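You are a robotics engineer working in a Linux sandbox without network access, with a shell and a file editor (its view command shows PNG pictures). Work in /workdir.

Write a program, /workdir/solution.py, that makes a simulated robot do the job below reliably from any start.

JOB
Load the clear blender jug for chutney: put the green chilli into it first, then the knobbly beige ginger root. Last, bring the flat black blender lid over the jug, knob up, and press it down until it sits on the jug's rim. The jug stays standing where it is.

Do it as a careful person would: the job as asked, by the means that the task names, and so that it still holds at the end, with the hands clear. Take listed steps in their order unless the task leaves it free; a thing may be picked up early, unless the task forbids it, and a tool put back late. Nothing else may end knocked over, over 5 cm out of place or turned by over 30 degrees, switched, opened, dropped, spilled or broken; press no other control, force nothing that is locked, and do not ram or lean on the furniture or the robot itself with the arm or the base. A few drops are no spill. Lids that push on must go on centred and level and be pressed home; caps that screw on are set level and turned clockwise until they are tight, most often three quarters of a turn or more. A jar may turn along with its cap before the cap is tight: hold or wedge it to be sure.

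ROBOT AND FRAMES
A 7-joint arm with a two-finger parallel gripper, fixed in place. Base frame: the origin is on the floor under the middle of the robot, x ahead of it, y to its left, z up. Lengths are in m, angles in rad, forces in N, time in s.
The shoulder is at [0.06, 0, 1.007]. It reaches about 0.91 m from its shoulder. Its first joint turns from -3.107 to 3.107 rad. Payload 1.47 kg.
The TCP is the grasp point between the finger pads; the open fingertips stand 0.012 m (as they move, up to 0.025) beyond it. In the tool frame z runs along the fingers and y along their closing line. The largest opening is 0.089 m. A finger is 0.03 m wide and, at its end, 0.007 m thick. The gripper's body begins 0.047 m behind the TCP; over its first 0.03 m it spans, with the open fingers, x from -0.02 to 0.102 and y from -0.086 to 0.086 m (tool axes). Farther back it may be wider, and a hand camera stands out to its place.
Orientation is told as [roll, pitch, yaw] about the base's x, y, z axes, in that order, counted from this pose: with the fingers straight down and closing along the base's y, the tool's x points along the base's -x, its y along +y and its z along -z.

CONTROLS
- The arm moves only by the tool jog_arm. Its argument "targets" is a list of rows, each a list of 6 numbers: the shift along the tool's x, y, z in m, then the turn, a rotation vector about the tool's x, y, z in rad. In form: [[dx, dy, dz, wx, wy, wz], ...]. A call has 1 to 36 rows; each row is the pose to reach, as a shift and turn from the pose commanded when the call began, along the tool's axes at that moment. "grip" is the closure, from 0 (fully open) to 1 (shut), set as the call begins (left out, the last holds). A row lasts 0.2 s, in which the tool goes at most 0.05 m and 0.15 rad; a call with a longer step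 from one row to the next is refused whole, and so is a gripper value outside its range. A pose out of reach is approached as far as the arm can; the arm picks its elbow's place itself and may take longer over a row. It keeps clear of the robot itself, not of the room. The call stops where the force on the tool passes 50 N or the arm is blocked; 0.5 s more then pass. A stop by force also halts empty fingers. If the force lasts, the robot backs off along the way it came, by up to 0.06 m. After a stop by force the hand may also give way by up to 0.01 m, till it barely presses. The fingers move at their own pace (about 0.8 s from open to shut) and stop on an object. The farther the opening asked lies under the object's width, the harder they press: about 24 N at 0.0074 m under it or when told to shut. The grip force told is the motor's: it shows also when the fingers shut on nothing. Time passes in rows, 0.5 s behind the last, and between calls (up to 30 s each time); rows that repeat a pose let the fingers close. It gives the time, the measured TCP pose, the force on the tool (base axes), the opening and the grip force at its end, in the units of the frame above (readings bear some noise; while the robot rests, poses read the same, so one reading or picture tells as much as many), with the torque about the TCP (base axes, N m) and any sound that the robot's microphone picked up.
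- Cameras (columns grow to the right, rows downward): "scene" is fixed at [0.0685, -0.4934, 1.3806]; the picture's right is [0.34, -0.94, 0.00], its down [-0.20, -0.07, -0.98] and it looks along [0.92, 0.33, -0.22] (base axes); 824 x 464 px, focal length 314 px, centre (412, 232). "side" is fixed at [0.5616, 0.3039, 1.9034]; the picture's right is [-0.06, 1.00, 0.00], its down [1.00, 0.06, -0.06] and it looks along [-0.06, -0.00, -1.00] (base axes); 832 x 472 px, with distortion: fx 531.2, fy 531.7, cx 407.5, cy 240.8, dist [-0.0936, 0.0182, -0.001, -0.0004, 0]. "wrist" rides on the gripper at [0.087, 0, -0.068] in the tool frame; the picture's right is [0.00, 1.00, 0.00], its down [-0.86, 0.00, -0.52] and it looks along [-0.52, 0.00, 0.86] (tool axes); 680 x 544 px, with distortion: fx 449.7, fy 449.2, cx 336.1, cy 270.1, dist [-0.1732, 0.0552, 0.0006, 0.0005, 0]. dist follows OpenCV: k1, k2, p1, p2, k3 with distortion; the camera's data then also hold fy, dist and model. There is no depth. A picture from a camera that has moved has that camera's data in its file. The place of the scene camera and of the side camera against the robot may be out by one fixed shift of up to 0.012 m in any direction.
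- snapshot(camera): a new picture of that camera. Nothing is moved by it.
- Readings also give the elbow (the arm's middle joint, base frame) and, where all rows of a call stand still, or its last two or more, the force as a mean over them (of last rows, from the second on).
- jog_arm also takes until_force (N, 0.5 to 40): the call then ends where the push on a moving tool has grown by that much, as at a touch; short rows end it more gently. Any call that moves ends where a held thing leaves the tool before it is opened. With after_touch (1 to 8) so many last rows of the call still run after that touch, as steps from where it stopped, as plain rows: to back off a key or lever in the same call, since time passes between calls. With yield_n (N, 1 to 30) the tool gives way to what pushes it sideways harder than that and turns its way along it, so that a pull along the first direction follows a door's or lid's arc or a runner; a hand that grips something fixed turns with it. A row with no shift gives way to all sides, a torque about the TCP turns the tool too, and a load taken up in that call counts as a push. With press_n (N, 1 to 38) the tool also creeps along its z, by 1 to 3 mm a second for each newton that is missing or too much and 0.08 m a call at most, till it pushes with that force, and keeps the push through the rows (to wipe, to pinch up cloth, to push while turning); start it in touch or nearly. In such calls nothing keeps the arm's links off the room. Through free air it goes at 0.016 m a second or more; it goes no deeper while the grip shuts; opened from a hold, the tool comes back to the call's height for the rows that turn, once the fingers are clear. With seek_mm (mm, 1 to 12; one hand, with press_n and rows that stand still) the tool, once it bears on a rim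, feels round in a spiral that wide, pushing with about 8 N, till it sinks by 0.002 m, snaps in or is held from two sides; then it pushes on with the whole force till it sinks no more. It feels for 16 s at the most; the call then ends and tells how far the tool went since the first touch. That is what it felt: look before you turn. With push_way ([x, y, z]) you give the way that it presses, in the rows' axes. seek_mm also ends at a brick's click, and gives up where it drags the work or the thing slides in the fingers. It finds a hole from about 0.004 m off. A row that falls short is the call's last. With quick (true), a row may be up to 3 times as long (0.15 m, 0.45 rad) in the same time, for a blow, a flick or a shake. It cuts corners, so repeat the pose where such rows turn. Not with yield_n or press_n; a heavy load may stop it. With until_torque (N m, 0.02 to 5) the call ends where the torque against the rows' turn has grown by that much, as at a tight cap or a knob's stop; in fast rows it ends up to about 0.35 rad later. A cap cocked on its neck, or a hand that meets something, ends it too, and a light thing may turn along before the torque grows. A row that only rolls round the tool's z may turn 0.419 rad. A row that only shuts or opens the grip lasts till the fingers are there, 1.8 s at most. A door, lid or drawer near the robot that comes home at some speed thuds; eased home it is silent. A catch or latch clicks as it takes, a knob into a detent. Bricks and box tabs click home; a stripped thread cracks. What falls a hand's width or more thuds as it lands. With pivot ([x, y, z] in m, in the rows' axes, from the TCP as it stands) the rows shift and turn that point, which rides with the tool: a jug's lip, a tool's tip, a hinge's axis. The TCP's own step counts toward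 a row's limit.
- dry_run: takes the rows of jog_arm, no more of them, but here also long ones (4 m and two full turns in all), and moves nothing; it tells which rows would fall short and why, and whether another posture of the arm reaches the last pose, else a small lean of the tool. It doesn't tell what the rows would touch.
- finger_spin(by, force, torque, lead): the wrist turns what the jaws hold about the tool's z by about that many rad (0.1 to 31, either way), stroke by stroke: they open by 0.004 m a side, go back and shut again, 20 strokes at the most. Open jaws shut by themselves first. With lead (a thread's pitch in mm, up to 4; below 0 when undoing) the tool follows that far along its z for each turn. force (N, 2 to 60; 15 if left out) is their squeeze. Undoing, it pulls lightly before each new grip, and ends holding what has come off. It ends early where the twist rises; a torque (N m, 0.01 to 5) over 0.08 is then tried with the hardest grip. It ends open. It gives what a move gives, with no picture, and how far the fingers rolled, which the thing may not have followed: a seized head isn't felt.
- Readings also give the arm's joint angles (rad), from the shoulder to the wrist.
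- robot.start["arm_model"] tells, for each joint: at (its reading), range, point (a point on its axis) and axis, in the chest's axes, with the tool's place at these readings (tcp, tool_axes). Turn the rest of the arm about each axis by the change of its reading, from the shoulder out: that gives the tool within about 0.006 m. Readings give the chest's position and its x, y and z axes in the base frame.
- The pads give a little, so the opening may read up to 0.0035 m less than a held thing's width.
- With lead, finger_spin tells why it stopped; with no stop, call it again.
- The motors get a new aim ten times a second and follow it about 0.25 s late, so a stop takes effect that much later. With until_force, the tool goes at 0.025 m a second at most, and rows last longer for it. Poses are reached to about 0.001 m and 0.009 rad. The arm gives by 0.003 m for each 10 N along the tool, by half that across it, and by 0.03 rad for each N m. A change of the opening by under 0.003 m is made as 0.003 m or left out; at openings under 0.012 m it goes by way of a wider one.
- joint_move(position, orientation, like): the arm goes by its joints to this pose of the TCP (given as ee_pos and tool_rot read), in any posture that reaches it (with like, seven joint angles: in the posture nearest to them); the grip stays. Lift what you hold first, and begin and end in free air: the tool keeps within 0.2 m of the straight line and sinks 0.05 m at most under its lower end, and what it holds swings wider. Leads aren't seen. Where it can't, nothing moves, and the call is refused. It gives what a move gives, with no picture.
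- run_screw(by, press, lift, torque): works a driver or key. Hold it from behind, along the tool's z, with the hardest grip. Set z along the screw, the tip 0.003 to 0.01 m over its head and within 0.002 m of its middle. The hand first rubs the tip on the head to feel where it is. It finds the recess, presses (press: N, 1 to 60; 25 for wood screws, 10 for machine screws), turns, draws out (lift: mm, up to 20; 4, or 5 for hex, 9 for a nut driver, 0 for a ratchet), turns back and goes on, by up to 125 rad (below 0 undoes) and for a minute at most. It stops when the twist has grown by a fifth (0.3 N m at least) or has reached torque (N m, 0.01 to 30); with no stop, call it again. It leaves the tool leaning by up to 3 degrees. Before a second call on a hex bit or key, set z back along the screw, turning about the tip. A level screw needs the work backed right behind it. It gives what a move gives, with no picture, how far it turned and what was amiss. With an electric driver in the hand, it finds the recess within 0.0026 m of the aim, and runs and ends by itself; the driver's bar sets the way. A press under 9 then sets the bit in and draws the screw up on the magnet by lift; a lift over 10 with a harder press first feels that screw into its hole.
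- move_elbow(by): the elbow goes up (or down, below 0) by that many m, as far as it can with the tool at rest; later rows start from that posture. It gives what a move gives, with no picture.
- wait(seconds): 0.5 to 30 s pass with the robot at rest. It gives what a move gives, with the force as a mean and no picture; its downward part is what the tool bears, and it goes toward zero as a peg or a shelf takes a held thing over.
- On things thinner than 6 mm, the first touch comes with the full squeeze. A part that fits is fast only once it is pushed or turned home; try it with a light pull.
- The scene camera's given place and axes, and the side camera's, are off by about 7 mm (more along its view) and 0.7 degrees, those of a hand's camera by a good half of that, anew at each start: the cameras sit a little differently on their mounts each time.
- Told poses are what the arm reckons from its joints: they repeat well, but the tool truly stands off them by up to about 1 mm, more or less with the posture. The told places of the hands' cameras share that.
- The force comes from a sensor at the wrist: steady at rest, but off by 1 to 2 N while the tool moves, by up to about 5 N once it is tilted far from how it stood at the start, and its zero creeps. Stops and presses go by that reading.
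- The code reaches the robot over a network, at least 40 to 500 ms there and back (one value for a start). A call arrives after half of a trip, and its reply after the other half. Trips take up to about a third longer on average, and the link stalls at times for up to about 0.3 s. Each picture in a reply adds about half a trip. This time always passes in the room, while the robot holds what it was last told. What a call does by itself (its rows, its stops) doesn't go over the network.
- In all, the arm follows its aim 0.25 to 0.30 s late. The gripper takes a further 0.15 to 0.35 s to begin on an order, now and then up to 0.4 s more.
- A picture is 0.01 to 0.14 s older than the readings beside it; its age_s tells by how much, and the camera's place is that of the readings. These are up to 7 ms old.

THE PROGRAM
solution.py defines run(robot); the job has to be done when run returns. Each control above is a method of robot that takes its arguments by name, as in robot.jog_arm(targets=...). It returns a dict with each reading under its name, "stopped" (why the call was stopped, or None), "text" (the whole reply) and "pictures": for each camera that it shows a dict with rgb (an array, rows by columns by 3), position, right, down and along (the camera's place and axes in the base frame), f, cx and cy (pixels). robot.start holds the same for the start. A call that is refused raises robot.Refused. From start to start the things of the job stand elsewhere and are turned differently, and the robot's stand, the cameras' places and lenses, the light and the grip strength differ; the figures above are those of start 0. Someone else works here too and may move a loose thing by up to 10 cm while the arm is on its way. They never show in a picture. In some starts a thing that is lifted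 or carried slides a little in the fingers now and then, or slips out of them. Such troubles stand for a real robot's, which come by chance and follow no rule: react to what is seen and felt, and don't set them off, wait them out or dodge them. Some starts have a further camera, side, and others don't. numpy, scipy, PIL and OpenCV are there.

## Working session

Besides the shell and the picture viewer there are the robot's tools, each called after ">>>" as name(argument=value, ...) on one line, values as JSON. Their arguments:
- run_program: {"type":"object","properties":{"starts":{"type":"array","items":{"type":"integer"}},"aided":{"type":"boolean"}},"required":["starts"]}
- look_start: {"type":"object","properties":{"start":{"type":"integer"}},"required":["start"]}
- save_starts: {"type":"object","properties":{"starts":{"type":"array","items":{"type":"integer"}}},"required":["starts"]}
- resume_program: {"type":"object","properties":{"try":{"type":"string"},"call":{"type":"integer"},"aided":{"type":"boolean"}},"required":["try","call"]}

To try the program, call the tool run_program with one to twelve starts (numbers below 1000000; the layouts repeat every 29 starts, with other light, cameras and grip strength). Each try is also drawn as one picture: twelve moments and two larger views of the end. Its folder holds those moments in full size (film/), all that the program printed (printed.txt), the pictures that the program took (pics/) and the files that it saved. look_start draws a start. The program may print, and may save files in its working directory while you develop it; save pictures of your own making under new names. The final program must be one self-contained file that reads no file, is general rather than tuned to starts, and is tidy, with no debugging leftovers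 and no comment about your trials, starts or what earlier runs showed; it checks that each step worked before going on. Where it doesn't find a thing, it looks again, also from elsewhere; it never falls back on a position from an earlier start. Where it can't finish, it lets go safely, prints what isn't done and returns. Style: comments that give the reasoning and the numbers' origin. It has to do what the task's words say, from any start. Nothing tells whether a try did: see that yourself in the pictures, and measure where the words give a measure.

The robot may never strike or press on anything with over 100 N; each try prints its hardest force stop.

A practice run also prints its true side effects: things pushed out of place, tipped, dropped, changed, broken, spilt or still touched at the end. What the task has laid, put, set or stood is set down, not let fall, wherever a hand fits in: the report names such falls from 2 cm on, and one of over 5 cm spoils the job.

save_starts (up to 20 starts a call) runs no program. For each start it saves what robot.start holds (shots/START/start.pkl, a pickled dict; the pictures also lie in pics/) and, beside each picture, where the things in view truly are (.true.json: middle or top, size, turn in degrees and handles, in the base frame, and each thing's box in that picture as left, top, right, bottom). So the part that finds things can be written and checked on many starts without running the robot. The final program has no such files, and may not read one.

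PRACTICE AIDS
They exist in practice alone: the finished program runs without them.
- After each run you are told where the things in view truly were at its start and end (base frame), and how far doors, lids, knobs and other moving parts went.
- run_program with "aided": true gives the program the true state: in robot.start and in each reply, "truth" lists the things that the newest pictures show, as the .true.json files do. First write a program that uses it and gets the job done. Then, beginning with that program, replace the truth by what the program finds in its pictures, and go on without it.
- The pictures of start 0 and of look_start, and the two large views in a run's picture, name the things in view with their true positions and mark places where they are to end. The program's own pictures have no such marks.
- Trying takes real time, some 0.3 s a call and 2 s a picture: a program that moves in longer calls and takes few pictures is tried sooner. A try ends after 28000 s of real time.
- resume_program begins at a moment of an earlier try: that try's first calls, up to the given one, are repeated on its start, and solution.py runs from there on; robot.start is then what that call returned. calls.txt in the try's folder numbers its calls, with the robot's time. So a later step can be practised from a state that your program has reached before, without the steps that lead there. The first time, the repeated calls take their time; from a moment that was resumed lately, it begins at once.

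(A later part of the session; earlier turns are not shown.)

```bash
cd /workdir; cat dev/core.py
```

```text
"""Load the blender jug: the chilli goes in, then the ginger, then the lid is pressed on.

Everything is found with the wrist camera, the only one that can be brought close.  A survey
calibrates that camera and maps the worktop; every thing is looked at again right before the
hand acts on it, and every step is checked by finger gap, touch and picture.

A pose is [x, y, z, roll, lean, heading]: heading is the compass direction of the hand's camera
side, lean swings the fingers toward that side, roll swings them along their closing line.
"""
import itertools

import cv2
import numpy as np
from scipy import ndimage
from scipy.optimize import least_squares
from scipy.spatial.transform import Rotation

# ---- The things' shapes (m), measured in rectified wrist pictures -------------------------------
# Circles that show as edges: (radius, height over the thing's foot, weight in the match).
JUG_RINGS = ((0.0295, 0.028, 1.0),      # steel hub
             (0.047, 0.022, 0.7),       # black foot
             (0.059, 0.062, 0.5),       # where the bowl turns into the wall
             (0.0695, 0.205, 1.0),      # rim, outside
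             (0.0665, 0.205, 0.5))      # rim, inside
LID_RINGS = ((0.072, 0.0215, 1.0),      # edge
             (0.024, 0.035, 0.7))       # knob
JUG_HEIGHT = 0.205
JUG_WALL = ((0.022, 0.032, 0.062, 0.205), (0.047, 0.051, 0.059, 0.0695))    # heights, radii
# The handle's middle line as (distance from the jug's axis, height), and its tube's radius.
HANDLE = np.array([(0.072, 0.177), (0.098, 0.173), (0.109, 0.158), (0.109, 0.100),
                   (0.100, 0.088), (0.072, 0.072)])
HANDLE_TUBE = 0.0085
LID_RADIUS, LID_HEIGHT = 0.073, 0.039
LID_SHOULDER = 0.027        # the lid's top beside the knob, over its foot
LID_PLUG = 0.012            # how deep the plug under the lid sinks into the jug
KNOB = 0.050                # the knob's width between the pads
# Per food: thickness, area (m^2) and length seen from above, and how steeply it is held over the
# jug.  The chilli is as long as the jug is wide, so it would jam there if it went in level.
FOODS = {"chilli": dict(thick=0.019, area=15.5e-4, length=0.112, slope=0.75),
         "ginger": dict(thick=0.026, area=38.5e-4, length=0.097, slope=0.35)}

# ---- The hand (tool frame), from the robot's description and pictures of it ---------------------
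FULL_GAP = 0.089
CAMERA = np.array([0.087, 0.0, -0.068])
CAMERA_TILT = 0.544         # at this lean the camera looks straight down: atan(0.52 / 0.86)
FINGERS_DOWN = np.diag([-1.0, 1.0, -1.0])
UP = np.array([0.0, 0.0, 1.0])
TOUCH = 3.5                 # N; a moving tool's force reading is off by up to 2 N
PRESS = 15.0                # N; firm, yet its sideways part stays too small to shove the jug


class Setback(Exception):
    """A step went wrong in a way that looking again and retrying may mend."""


class GiveUp(Exception):
    """The job can't be finished."""


# ==== Geometry ===================================================================================

def wrap(angle):
    return (angle + np.pi) % (2 * np.pi) - np.pi


def compass(angle):
    return np.array([np.cos(angle), np.sin(angle), 0.0])


def axes_of(pose):
    """The tool's axes as columns; takes one pose or an array of them."""
    angles = np.asarray(pose)[..., 3:] + [0, 0, np.pi]
    return Rotation.from_euler("xyz", angles).as_matrix() @ FINGERS_DOWN


def moved(pose, shift):
    return np.r_[pose[:3] + shift, pose[3:]]


def steps(way, shift, turn):
    """Poses along straight legs through the given ones, at most so far apart."""
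    out = []
    for a, b in zip(way, way[1:]):
        n = max(np.linalg.norm((b - a)[:3]) / shift, np.abs((b - a)[3:]).sum() / turn, 1)
        out += list(np.linspace(a, b, int(np.ceil(n)) + 1)[1:])
    return np.array(out)


def tip_reach(gap):
    """How far the fingertips stand beyond the TCP: they ride on links of 0.055 m, which gives
    the described 0.012 m when open and 0.025 m at the most."""
    return np.sqrt(0.055 ** 2 - (gap / 2 - 0.009) ** 2) - 0.030


def hand_spheres(gap):
    """Spheres (x, y, z, radius) that fill the hand at this opening."""
    tip, half = tip_reach(gap), gap / 2
    rods = [((0.037, 0, -0.125, 0.006), (0.093, 0, -0.083, 0.006)),        # camera's stalk
            ((0.093, 0, -0.083, 0.021), (0.093, 0, -0.083, 0.021)),        # camera
            ((-0.040, 0, -0.090, 0.022), (-0.040, 0, -0.106, 0.022)),      # box opposite to it
            ((0, 0, -0.150, 0.046), (0, 0, -0.280, 0.046))]                # wrist
    for side in (-1, 1):
        for x in (-0.0115, 0, 0.0115):                                     # finger
            rods += [((x, side * (half + 0.0035), tip - 0.0035, 0.0035),
                      (x, side * (half + 0.0035), tip - 0.015, 0.0035)),
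                     ((x * 0.8, side * (half + 0.006), tip - 0.020, 0.006),
                      (x * 0.7, side * (half + 0.009), tip - 0.046, 0.009))]
        elbow = (0, side * (0.046 + 0.38 * gap), -0.024 - 0.51 * gap, 0.008)
        rods += [((0, side * (half + 0.012), tip - 0.046, 0.008), elbow),  # knuckles
                 (elbow, (0, side * 0.040, -0.085, 0.008))]
        for x, y in itertools.product((-1, 1), (0.013, 0.039)):            # body
            rods.append(((x * 0.012, side * y, -0.059, 0.013), (x * 0.023, side * y * 0.8, -0.140, 0.016)))
    out = []
    for a, b in np.array(rods, float):
        out += list(np.linspace(a, b, int(np.linalg.norm((b - a)[:3]) / a[3]) + 2))
    return np.array(out)


def handle_line(foot, angle, count=40):
    """Points along the middle of the jug's handle, for one direction of it or several."""
    run_ = np.r_[0, np.cumsum(np.linalg.norm(np.diff(HANDLE, axis=0), axis=1))]
    at = np.linspace(0, run_[-1], count)
    out, height = np.interp(at, run_, HANDLE[:, 0]), np.interp(at, run_, HANDLE[:, 1])
    angle = np.asarray(angle)[..., None]
    return foot + np.stack(np.broadcast_arrays(out * np.cos(angle), out * np.sin(angle), height), -1)


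def circles(feet, normals, radius, height, count=120):
    """One circle of points about each foot, square to its normal: (feet, count, 3)."""
    u = np.cross(normals, [0.6, 0.8, 0.0])
    u /= np.linalg.norm(u, axis=-1, keepdims=True)
    v = np.cross(normals, u)
    t = np.linspace(0, 2 * np.pi, count, endpoint=False)[:, None]
    return (feet + height * normals)[:, None] + radius * (np.cos(t) * u[:, None] + np.sin(t) * v[:, None])


def tilt_of(normal):
    return float(np.arccos(np.clip(normal[2], -1, 1)))


# ==== Pictures ===================================================================================

class View:
    """A wrist picture with its camera, and a mask of the pixels that the hand leaves free."""

    def __init__(self, picture, pose, gap, mount):
        self.rgb = np.ascontiguousarray(picture["rgb"])
        self.height, self.width = self.rgb.shape[:2]
        self.told_at = np.array(picture["position"], float)
        told = np.column_stack([picture["right"], picture["down"], picture["along"]])
        self.told_axes = Rotation.from_matrix(told).as_matrix()
        self.K = np.array([[picture["f"], 0, picture["cx"]],
                           [0, picture.get("fy", picture["f"]), picture["cy"]], [0, 0, 1]], float)
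        self.dist = np.array(picture.get("dist", np.zeros(5)), float)
        self.pose, self.gap = pose, gap
        # In log brightness, an edge on the black things counts as much as one on the floor.
        self.log = np.log(cv2.GaussianBlur(self.rgb.astype(np.float32).mean(2), (0, 0), 0.7) + 8)
        self.remount(mount)

    def remount(self, mount):
        """Correct the told place by the mount's error: a turn and a shift in the camera's axes."""
        self.axes = self.told_axes @ Rotation.from_rotvec(mount[:3]).as_matrix()
        self.at = self.told_at + self.told_axes @ mount[3:6]
        self.free = np.ones((self.height, self.width), bool)
        tip, tool = tip_reach(self.gap), axes_of(self.pose)
        for side in (-1, 1):
            # A finger and its knuckle as two boxes, 0.003 m larger than they are.
            for thick, end, back in ((0.015, tip + 0.003, -0.03), (0.043, tip - 0.038, -0.045)):
                box = itertools.product((-0.018, 0.018), side * (self.gap / 2 + np.array([-0.003, thick])),
                                        (end, back))
                self.hide(self.pose[:3] + np.array(list(box)) @ tool.T)

    def hide(self, points):
        """Mask out what the hull of these points covers."""
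        mask = self.free.astype(np.uint8)
        cv2.fillConvexPoly(mask, cv2.convexHull(self.project(points).astype(np.int32)), 0)
        self.free, self.fields = mask > 0, {}

    def project(self, points):
        local = (points - self.at) @ self.axes
        depth = np.maximum(local[..., 2], 1e-3)
        x, y = local[..., 0] / depth, local[..., 1] / depth
        k1, k2, p1, p2, k3 = self.dist
        r2 = np.minimum(x * x + y * y, 1.5)     # the lens model only holds within the picture
        k = 1 + r2 * (k1 + r2 * (k2 + r2 * k3))
        u = self.K[0, 0] * (x * k + 2 * p1 * x * y + p2 * (r2 + 2 * x * x)) + self.K[0, 2]
        v = self.K[1, 1] * (y * k + 2 * p2 * x * y + p1 * (r2 + 2 * y * y)) + self.K[1, 2]
        return np.clip(np.stack([u, v], -1), -5000, 5000).astype(np.float32)

    def rays(self, pixels):
        """The pixels' directions in the camera's axes."""
        flat = cv2.undistortPointsIter(np.array(pixels, float).reshape(-1, 1, 2), self.K, self.dist, None, None,
                                       (cv2.TERM_CRITERIA_COUNT, 20, 0)).reshape(-1, 2)
        return np.c_[flat, np.ones(len(flat))]

    def on_level(self, pixels, z):
        way = self.rays(pixels) @ self.axes.T
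        return self.at + way * ((z - self.at[2]) / np.minimum(way[:, 2], -1e-6))[:, None]

    def read(self, mask, pixels):
        """A mask's values at these pixels; False outside the picture."""
        u, v = np.rint(pixels[..., 0]).astype(int), np.rint(pixels[..., 1]).astype(int)
        inside = (u >= 2) & (v >= 2) & (u < self.width - 2) & (v < self.height - 2)
        return inside & mask[np.clip(v, 0, self.height - 1), np.clip(u, 0, self.width - 1)]

    def sees(self, pixels):
        return self.read(self.free, pixels)

    def plan(self, image, grid, z):
        """The image as a plan of the level z, and where that plan is valid."""
        pixels = self.project(np.dstack([grid, np.full(grid.shape[:2], z)]))
        return cv2.remap(image, pixels, None, cv2.INTER_LINEAR, borderMode=cv2.BORDER_REPLICATE), self.sees(pixels)

    def agreement(self, pixels, tangents, blur=0):
        """How well the picture's edges run along the tangents: 1 along, -1 across, 0 on average
        in noise.  Strength hardly counts, so the jug's faint rim weighs as much as its hub."""
        if blur not in self.fields:
            image = cv2.GaussianBlur(self.log, (0, 0), blur) if blur else self.log
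            self.fields[blur] = np.dstack(edge_field(image, 0.012 / (1 + blur), self.free))
        field = cv2.remap(self.fields[blur], pixels, None, cv2.INTER_LINEAR)
        x, y = tangents[..., 0], tangents[..., 1]
        return (field[..., 0] * (y * y - x * x) - 2 * field[..., 1] * x * y) / (x * x + y * y + 1e-12)


def edge_field(image, grain, valid):
    """Cosine and sine of twice the gradient's direction, fading out under the grain's level."""
    gx, gy = cv2.Sobel(image, cv2.CV_32F, 1, 0) / 8, cv2.Sobel(image, cv2.CV_32F, 0, 1) / 8
    scale = (valid / (gx * gx + gy * gy + grain ** 2)).astype(np.float32)
    return (gx * gx - gy * gy) * scale, 2 * gx * gy * scale


def plan_grid(centre, half, cell):
    line = np.arange(-half, half, cell)
    return np.dstack(np.meshgrid(centre[0] + line, centre[1] + line))


def calibrate(views):
    """The camera mount's error and the worktop's height, from features shared by the views.

    The told mount is off by about 4 mm and 0.4 degrees, and the lid has only 4 mm of play.  The
    right mount makes the rays to a feature meet, and most features lie on one level: the worktop.
    """
    sift = cv2.SIFT_create(3000, contrastThreshold=0.015)
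    features = []
    for view in views:
        grey = (16 * np.sqrt(view.rgb.mean(2))).astype(np.uint8)       # lifts the dark speckle
        points, marks = sift.detectAndCompute(grey, view.free.astype(np.uint8))
        features.append((view.rays([p.pt for p in points]), marks) if len(points) > 10 else None)
    pairs = []
    for (i, a), (j, b) in itertools.combinations([f for f in enumerate(features) if f[1]], 2):
        for best, second in cv2.BFMatcher().knnMatch(a[1], b[1], k=2):
            if best.distance < 0.8 * second.distance:
                pairs.append((i, j, a[0][best.queryIdx], b[0][best.trainIdx]))
    if len(pairs) < 200:
        raise Setback("the pictures share too few features")
    first, second, ray_a, ray_b = map(np.array, zip(*pairs))
    told_at, told_axes = np.array([v.told_at for v in views]), np.array([v.told_axes for v in views])

    def meet(x):
        """Per pair: height and range where the rays pass, by how much they miss each other, and
        how far apart they hit the level x[6]."""
        at, axes = told_at + told_axes @ x[3:6], told_axes @ Rotation.from_rotvec(x[:3]).as_matrix()
        a, b = np.einsum("nij,nj->ni", axes[first], ray_a), np.einsum("nij,nj->ni", axes[second], ray_b)
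        base, across = at[second] - at[first], np.cross(a, b)
        size = np.linalg.norm(across, axis=1) + 1e-9
        reach = (np.cross(base, b) * across).sum(1) / size ** 2
        hits = [at[k] + ray * ((x[6] - at[k, 2]) / ray[:, 2])[:, None] for k, ray in ((first, a), (second, b))]
        return at[first, 2] + reach * a[:, 2], reach, (base * across).sum(1) / size, (hits[0] - hits[1])[:, :2]

    x = np.zeros(7)
    heights, reach, miss, _ = meet(x)
    heights = heights[(abs(miss) < 0.015) & (reach > 0.15) & (reach < 0.9)]    # not floor, not hand
    if len(heights) < 100:
        raise Setback("no worktop shows in the pictures")
    x[6] = heights[np.argmax([(abs(heights - z) < 0.008).sum() for z in heights])]
    for tolerance in (0.015, 0.006, 0.003, 0.002):
        _, reach, miss, apart = meet(x)
        level = np.linalg.norm(apart, axis=1) < tolerance
        other = ~level & (abs(miss) < tolerance) & (reach > 0.15) & (reach < 1.6)

        def errors(y):
            # Each in units of its spread: half a pixel, one pixel, and the mount's described error.
            _, _, missed, split = meet(y)
            return np.r_[split[level].ravel() / 0.0007, missed[other] / (0.002 * reach[other]),
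                         y[:3] / 0.005, y[3:6] / 0.003]

        x = least_squares(errors, x, loss="soft_l1", x_scale=0.005).x
    if level.sum() < 60:
        raise Setback("the camera's calibration doesn't settle")
    return x[:6], x[6]


def bare_worktop(views, top, centre):
    """Places where the worktop's speckle is the same in two views, so nothing tall stands there."""
< truncated lines 296-907 >
...ons = self.plan_grasps(food)
        options.sort(key=lambda option: sum(np.linalg.norm(option[0][:3] - t[:3]) < 0.007 for t in tried))
        pose, gap, width = self.choose(options, above)
        arm.set_gap(gap)
        self.go(above(pose))
        arm.settle(above(pose))
        if coverage(self.snap(), name, self.grey, core) < 0.75:
            raise Setback("the %s isn't where it was" % name)
        tried.append(pose)
        touched = arm.feel(pose)
        # A touch within 6 mm of the end is the worktop; a higher one is a thing in the way.
        if arm.pose[2] > pose[2] + 0.006 or coverage(self.snap(), name, self.grey, core) < 0.6:
            arm.follow([above(pose)])
            raise Setback("the fingers didn't come down on both sides of the " + name)
        if touched:
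            arm.follow([moved(arm.pose, UP * (0.002 + tip_reach(width) - tip_reach(gap)))])
        arm.set_gap(0)
        self.taken_at = arm.pose, gap
        if not 0.5 * width < arm.gap < width + 0.008:
            arm.set_gap(gap)
            arm.follow([above(pose)])
            raise Setback("the fingers didn't close on the " + name)
        tool, rim = axes_of(arm.pose), food.outline[::max(len(food.outline) // 40, 1)]
        rim = rim + (food.middle - rim) * (0.006 / np.linalg.norm(food.middle - rim, axis=1, keepdims=True))
        self.load = np.c_[(rim - arm.pose[:3]) @ tool, np.full(len(rim), 0.009)]
        core = (core - arm.pose[:3]) @ tool
        arm.follow([above(pose)], gently=True)
        self.check_hold()
        return core

    def plan_drops(self, name, gap):
        """Poses for letting the food go, lowest first.  The knuckles are wider than the jug, so
        only the fingertips go in: as deep as leaves 7 mm of room when they are open."""
        bearing, options = self.arm.bearing(self.jug), []
        taken_lean = self.taken_at[0][4]
        for turn, more in itertools.product((0, -0.7, 0.7, -1.4, 1.4), (0, 0.15, 0.3)):
            pose = np.r_[0, 0, 0, 0, taken_lean + FOODS[name]["slope"] + more, bearing + turn]
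            load = self.load[:, :3] @ axes_of(pose).T
            middle, _ = cv2.minEnclosingCircle((load[:, :2] * 1000).astype(np.float32))
            pose[:3] = self.jug + [-middle[0] / 1000, -middle[1] / 1000, JUG_HEIGHT + 0.015 - (load[:, 2] - 0.009).min()]
            hover = self.lifted(pose)[2] - 0.02
            poses = np.array([moved(pose, UP * (z - pose[2])) for z in np.arange(hover, pose[2] - 0.12, -0.003)])
            fits = (self.room(poses, gap, hollow=True) > 0.007) & (self.arm.spare_reach(poses) > 0.006)
            depth = np.argmin(np.r_[fits, False])
            if depth:
                height = poses[depth - 1, 2] + load[:, 2].mean()
                options.append((height + 0.008 * abs(turn) + 0.03 * max(pose[4] - 0.9, 0), poses[depth - 1], hover))
        return [option[1:] for option in sorted(options, key=lambda option: option[0])]

    def drop_food(self, name, core):
        """Carry the held food to the jug, lower it in and let it go."""
        arm = self.arm
        for _ in range(3):
            gap = min(arm.gap + 0.016, FULL_GAP)
            options = self.plan_drops(name, gap)
            hovers = {id(pose): hover for pose, hover in options}

            def above(pose):
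                return moved(pose, UP * (hovers[id(pose)] - pose[2]))

            pose, _ = self.choose(options, above)
            self.go(above(pose))
            arm.settle(above(pose))
            if self.check_jug(self.snap()):
                break
        else:
            raise Setback("the jug doesn't stay in one place")
        held = coverage(self.snap(hide_load=False), name, self.grey, arm.pose[:3] + core @ axes_of(arm.pose).T)
        print("held", held)
        blocked = arm.feel(pose, step=0.004)
        self.check_hold()
        if blocked and (self.spheres(arm.pose, arm.gap)[0][0, -len(self.load) - 1:-1, 2].mean() > self.top + JUG_HEIGHT):
            arm.follow([above(pose)], gently=True)
            raise Setback("the %s caught on the jug's rim" % name)
        arm.set_gap(gap)
        self.load = None
        arm.follow([above(pose)])

    def in_jug(self, name):
        """Whether the food lies in the jug, seen straight down its axis."""
        self.arm.set_gap(FULL_GAP)
        view = self.look_at(self.jug, height=0.44)
        if not self.check_jug(view, refine=True):
            view = self.look_at(self.jug, height=0.44)
        # Food on the jug's floor has its middle about 0.055 m up and 0.035 m from the axis at the
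        # most; lying outside against the foot, it would seem 0.05 m from it or more.
        foods = [Food(name, view, pixels, self.top + 0.055) for pixels in food_blobs(view, name, self.grey)]
        inside = sum(f.area for f in foods if np.linalg.norm((f.middle - self.jug)[:2]) < 0.044)
        return 0.3 < inside / FOODS[name]["area"] < 2.0

    def put_in(self, name):
        tried = []
        for _ in range(8):
            carried = False
            try:
                core = self.take_food(name, tried)
                carried = True
                self.drop_food(name, core)
            except Setback as setback:
                print(setback)
                self.let_go()
            try:
                if carried and self.in_jug(name):
                    self.places.pop(name, None)
                    print("the %s is in the jug" % name)
                    return
            except Setback as setback:
                print(setback)
        raise GiveUp("the %s couldn't be put into the jug" % name)

    # ---- The lid --------------------------------------------------------------------------------

    def locate_lid(self):
        """The lid's foot on the worktop, seen from right above."""
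        place = self.places.pop("lid", None)
        for _ in range(4):
            place = self.search("lid") if place is None else np.r_[place[:2], self.top]
            view = self.look_at(place)
            if not self.check_jug(view):
                continue
            foot = ring_search([view], LID_RINGS, place, 0.2)
            if foot is not None and np.linalg.norm(foot - place) < 0.05:
                self.places["lid"] = foot
                return foot
            place = foot
        raise Setback("the lid doesn't show from above")

    def knob_pose(self, foot, lean, heading):
        """The pose whose pads pinch the knob's middle, their lower corners 1 mm over the lid."""
        pose = np.r_[foot, 0, lean, heading]
        pad = np.array([-min(0.025 * lean, 0.007), 0, tip_reach(KNOB)])
        rise = LID_SHOULDER + 0.001 + (0.015 + pad[0]) * np.sin(lean)
        return moved(pose, UP * rise - axes_of(pose) @ pad)

    def take_lid(self, foot):
        """Pick the lid up by its knob; returns its foot and normal in the tool frame."""
        arm, gap, options = self.arm, KNOB + 0.018, []
        over_jug = self.jug + UP * (JUG_HEIGHT + 0.04)
        # The lid stays level, so the lean it is taken with has to reach over the jug as well.
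        for lean, turn in itertools.product((0.1, 0.2, 0.3, 0.4, 0.5), np.linspace(-1.2, 1.2, 7)):
            pose = self.knob_pose(foot, lean, arm.bearing(foot) + turn)
            poses = np.array([pose, moved(pose, 0.05 * UP), self.knob_pose(over_jug, lean, arm.bearing(self.jug))])
            room, reach = self.room(poses[:2], gap, lid=False).min(), arm.spare_reach(poses).min()
            if room > 0.004 and reach > 0.006:
                cost = 3 * lean + 0.3 * abs(turn) + max(0.025 - room, 0) / 0.006 + max(0.03 - reach, 0) / 0.02
                options.append((cost + self.overreach(pose, gap)[0] / 0.01, pose))

        def above(pose):
            return moved(pose, 0.05 * UP)

        pose, = self.choose([option[1:] for option in sorted(options, key=lambda option: option[0])], above)
        arm.set_gap(gap)
        self.go(above(pose))
        seen, match, _ = ring_refine([self.snap()], LID_RINGS, foot)
        if match < 0.35:
            raise Setback("the lid isn't where it was")
        pose = moved(pose, seen - foot)
        arm.follow([moved(pose, 0.015 * UP)])
        arm.settle(moved(pose, 0.015 * UP))
        # The knob is only 12 mm high, so the fingertips feel for the lid's top beside it.
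        advance = tip_reach(KNOB) - tip_reach(gap)
        touched = arm.feel(moved(pose, -UP * (advance + 0.006)), step=0.0015)
        print("lid touch", touched, arm.pose[2] - (pose[2] - advance - 0.001))
        if arm.pose[2] > pose[2] + 0.003 or not touched:
            arm.follow([above(pose)])
            raise Setback("the fingers didn't come down beside the lid's knob")
        arm.follow([moved(arm.pose, UP * (advance + 0.0007))])
        arm.set_gap(0)
        self.taken_at = arm.pose, gap
        # The pads give by up to 3.5 mm.
        if abs(arm.gap - KNOB) > 0.007:
            arm.set_gap(gap)
            arm.follow([above(pose)])
            raise Setback("the fingers didn't close on the lid's knob")
        del self.places["lid"]
        self.hold_lid((seen - arm.pose[:3]) @ axes_of(arm.pose), UP @ axes_of(arm.pose))
        self.see_held_lid()
        arm.follow([above(arm.pose)], gently=True)
        self.check_hold()

    def hold_lid(self, foot, normal):
        self.lid_in_hand = foot, normal
        edge = circles(foot[None], normal[None], LID_RADIUS - 0.011, 0.011, 36)[0]
        self.load = np.c_[np.vstack([edge, (edge + foot + 0.011 * normal) / 2]), np.full(72, 0.012)]

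    def see_held_lid(self):
        """Measure how the lid sits in the fingers now."""
        view, tool, (foot, normal) = self.snap(hide_load=False), axes_of(self.arm.pose), self.lid_in_hand
        foot, normal, match = fit_lid([view], self.arm.pose[:3] + tool @ foot, tool @ normal, 0.008, 0.12)
        print("held lid", np.round(foot, 4), np.round(normal, 3), round(match, 2), np.round((foot - self.arm.pose[:3]) @ tool, 4))
        if match < 0.35:
            raise Setback("the lid doesn't show in the fingers as it should")
        self.hold_lid((foot - self.arm.pose[:3]) @ tool, normal @ tool)

    def lid_pose(self, foot):
        """The pose that holds the lid level with its foot at this place."""
        held, normal = self.lid_in_hand
        # The worktop's normal in the tool frame is (sin lean, sin roll cos lean, -cos roll cos lean).
        pose = np.r_[foot, np.arctan2(normal[1], -normal[2]), np.arcsin(normal[0]), self.arm.bearing(self.jug)]
        return moved(pose, -axes_of(pose) @ held)

    def seat_lid(self):
        """Lower the held lid onto the jug, press it home and let it go."""
        arm = self.arm
        for _ in range(4):
            rim = self.jug + UP * JUG_HEIGHT
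            # The lid hides what is right under it, so the jug is looked at from 0.13 m short of it.
            self.go(self.lid_pose(rim + 0.035 * UP - 0.13 * compass(arm.bearing(rim))))
            if not self.check_jug(self.snap()):
                continue
            self.go(self.lid_pose(rim + 0.012 * UP))
            self.see_held_lid()
            over, home = self.lid_pose(rim + 0.006 * UP), self.lid_pose(rim - LID_PLUG * UP)
            arm.follow([over], gently=True)
            arm.settle(over)
            touched = arm.feel(moved(home, -0.008 * UP), step=0.002)
            self.check_hold()
            print("lid stop", touched, arm.pose[:3] - home[:3])
            # A plug that lands on the rim stops 12 mm high; half of that tells the two apart.
            if touched and arm.pose[2] < home[2] + LID_PLUG / 2:
                arm.press_down(PRESS)
                print("pressed", arm.pose[:3] - home[:3], arm.reply["force"])
                arm.set_gap(KNOB + 0.018)
                self.load, self.places["lid"] = None, rim - LID_PLUG * UP
                arm.follow([self.lifted(moved(arm.pose, 0.04 * UP))])
                return
            print("the lid's plug didn't go in")
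            arm.follow([self.lid_pose(rim + 0.02 * UP)], gently=True)
            self.see_held_lid()
        raise Setback("the lid doesn't go in")

    def lid_on_jug(self):
        """The lid's foot and normal if it lies on top of the jug, else None."""
        self.arm.set_gap(FULL_GAP)
        home = self.jug + UP * (JUG_HEIGHT - LID_PLUG)
        views = [self.look_at(home, back, height=0.45) for back in (0.0, 0.12)]
        foot, normal, match = fit_lid(views, home + 0.004 * UP, UP, 0.012, 0.1)
        print("lid on jug", np.round(foot - home, 4), np.round(normal, 3), round(match, 2))
        return (foot, normal) if match > 0.4 else None

    def close_jug(self):
        foot = None
        for _ in range(8):
            carried = False
            try:
                self.take_lid(self.locate_lid() if foot is None else foot)
                carried = True
                self.seat_lid()
            except Setback as setback:
                print(setback)
                self.let_go()
            try:
                lid = self.lid_on_jug() if carried or foot is not None else None
            except Setback as setback:
                print(setback)
                continue
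            foot = lid and lid[0]
            # With one side of its plug on the rim, the lid would be 6 mm high and 0.09 rad askew.
            if lid and foot[2] < self.top + JUG_HEIGHT - LID_PLUG + 0.004 and tilt_of(lid[1]) < 0.04:
                print("the lid sits on the jug's rim")
                return
        raise GiveUp("the lid couldn't be seated on the jug")

    # ---- Mending --------------------------------------------------------------------------------

    def let_go(self):
        """Set a load down where it was taken from, and raise the hand over everything."""
        arm = self.arm
        try:
            if self.load is not None and arm.gap >= 0.006:
                pose, gap = self.taken_at
                self.go(moved(pose, 0.06 * UP))
                arm.feel(moved(pose, -0.004 * UP))
                arm.set_gap(gap)
                self.load = None
                arm.follow([moved(pose, -0.05 * axes_of(pose)[:, 2])])
        except Setback as setback:
            print(setback)
        if arm.gap < 0.006:
            self.load = None


def beside_and_over(beside, over):
    """The distance from an upright cylinder, given how far a point is beside it and over it."""
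    return np.where((beside > 0) & (over > 0), np.hypot(beside, over), np.maximum(beside, over))


def run(robot):
    job = Job(robot)
    todo = ["put the chilli into the jug", "put the ginger into the jug", "press the lid onto the jug"]
    try:
        job.survey()
        for name in FOODS:
            job.put_in(name)
            todo.pop(0)
        job.close_jug()
        print("done: the chilli and the ginger are in the jug and its lid is on")
    except (GiveUp, Setback, robot.Refused) as trouble:
        job.let_go()
        print("stopped, because %s; not done: %s" % (trouble, ", ".join(todo)))
```

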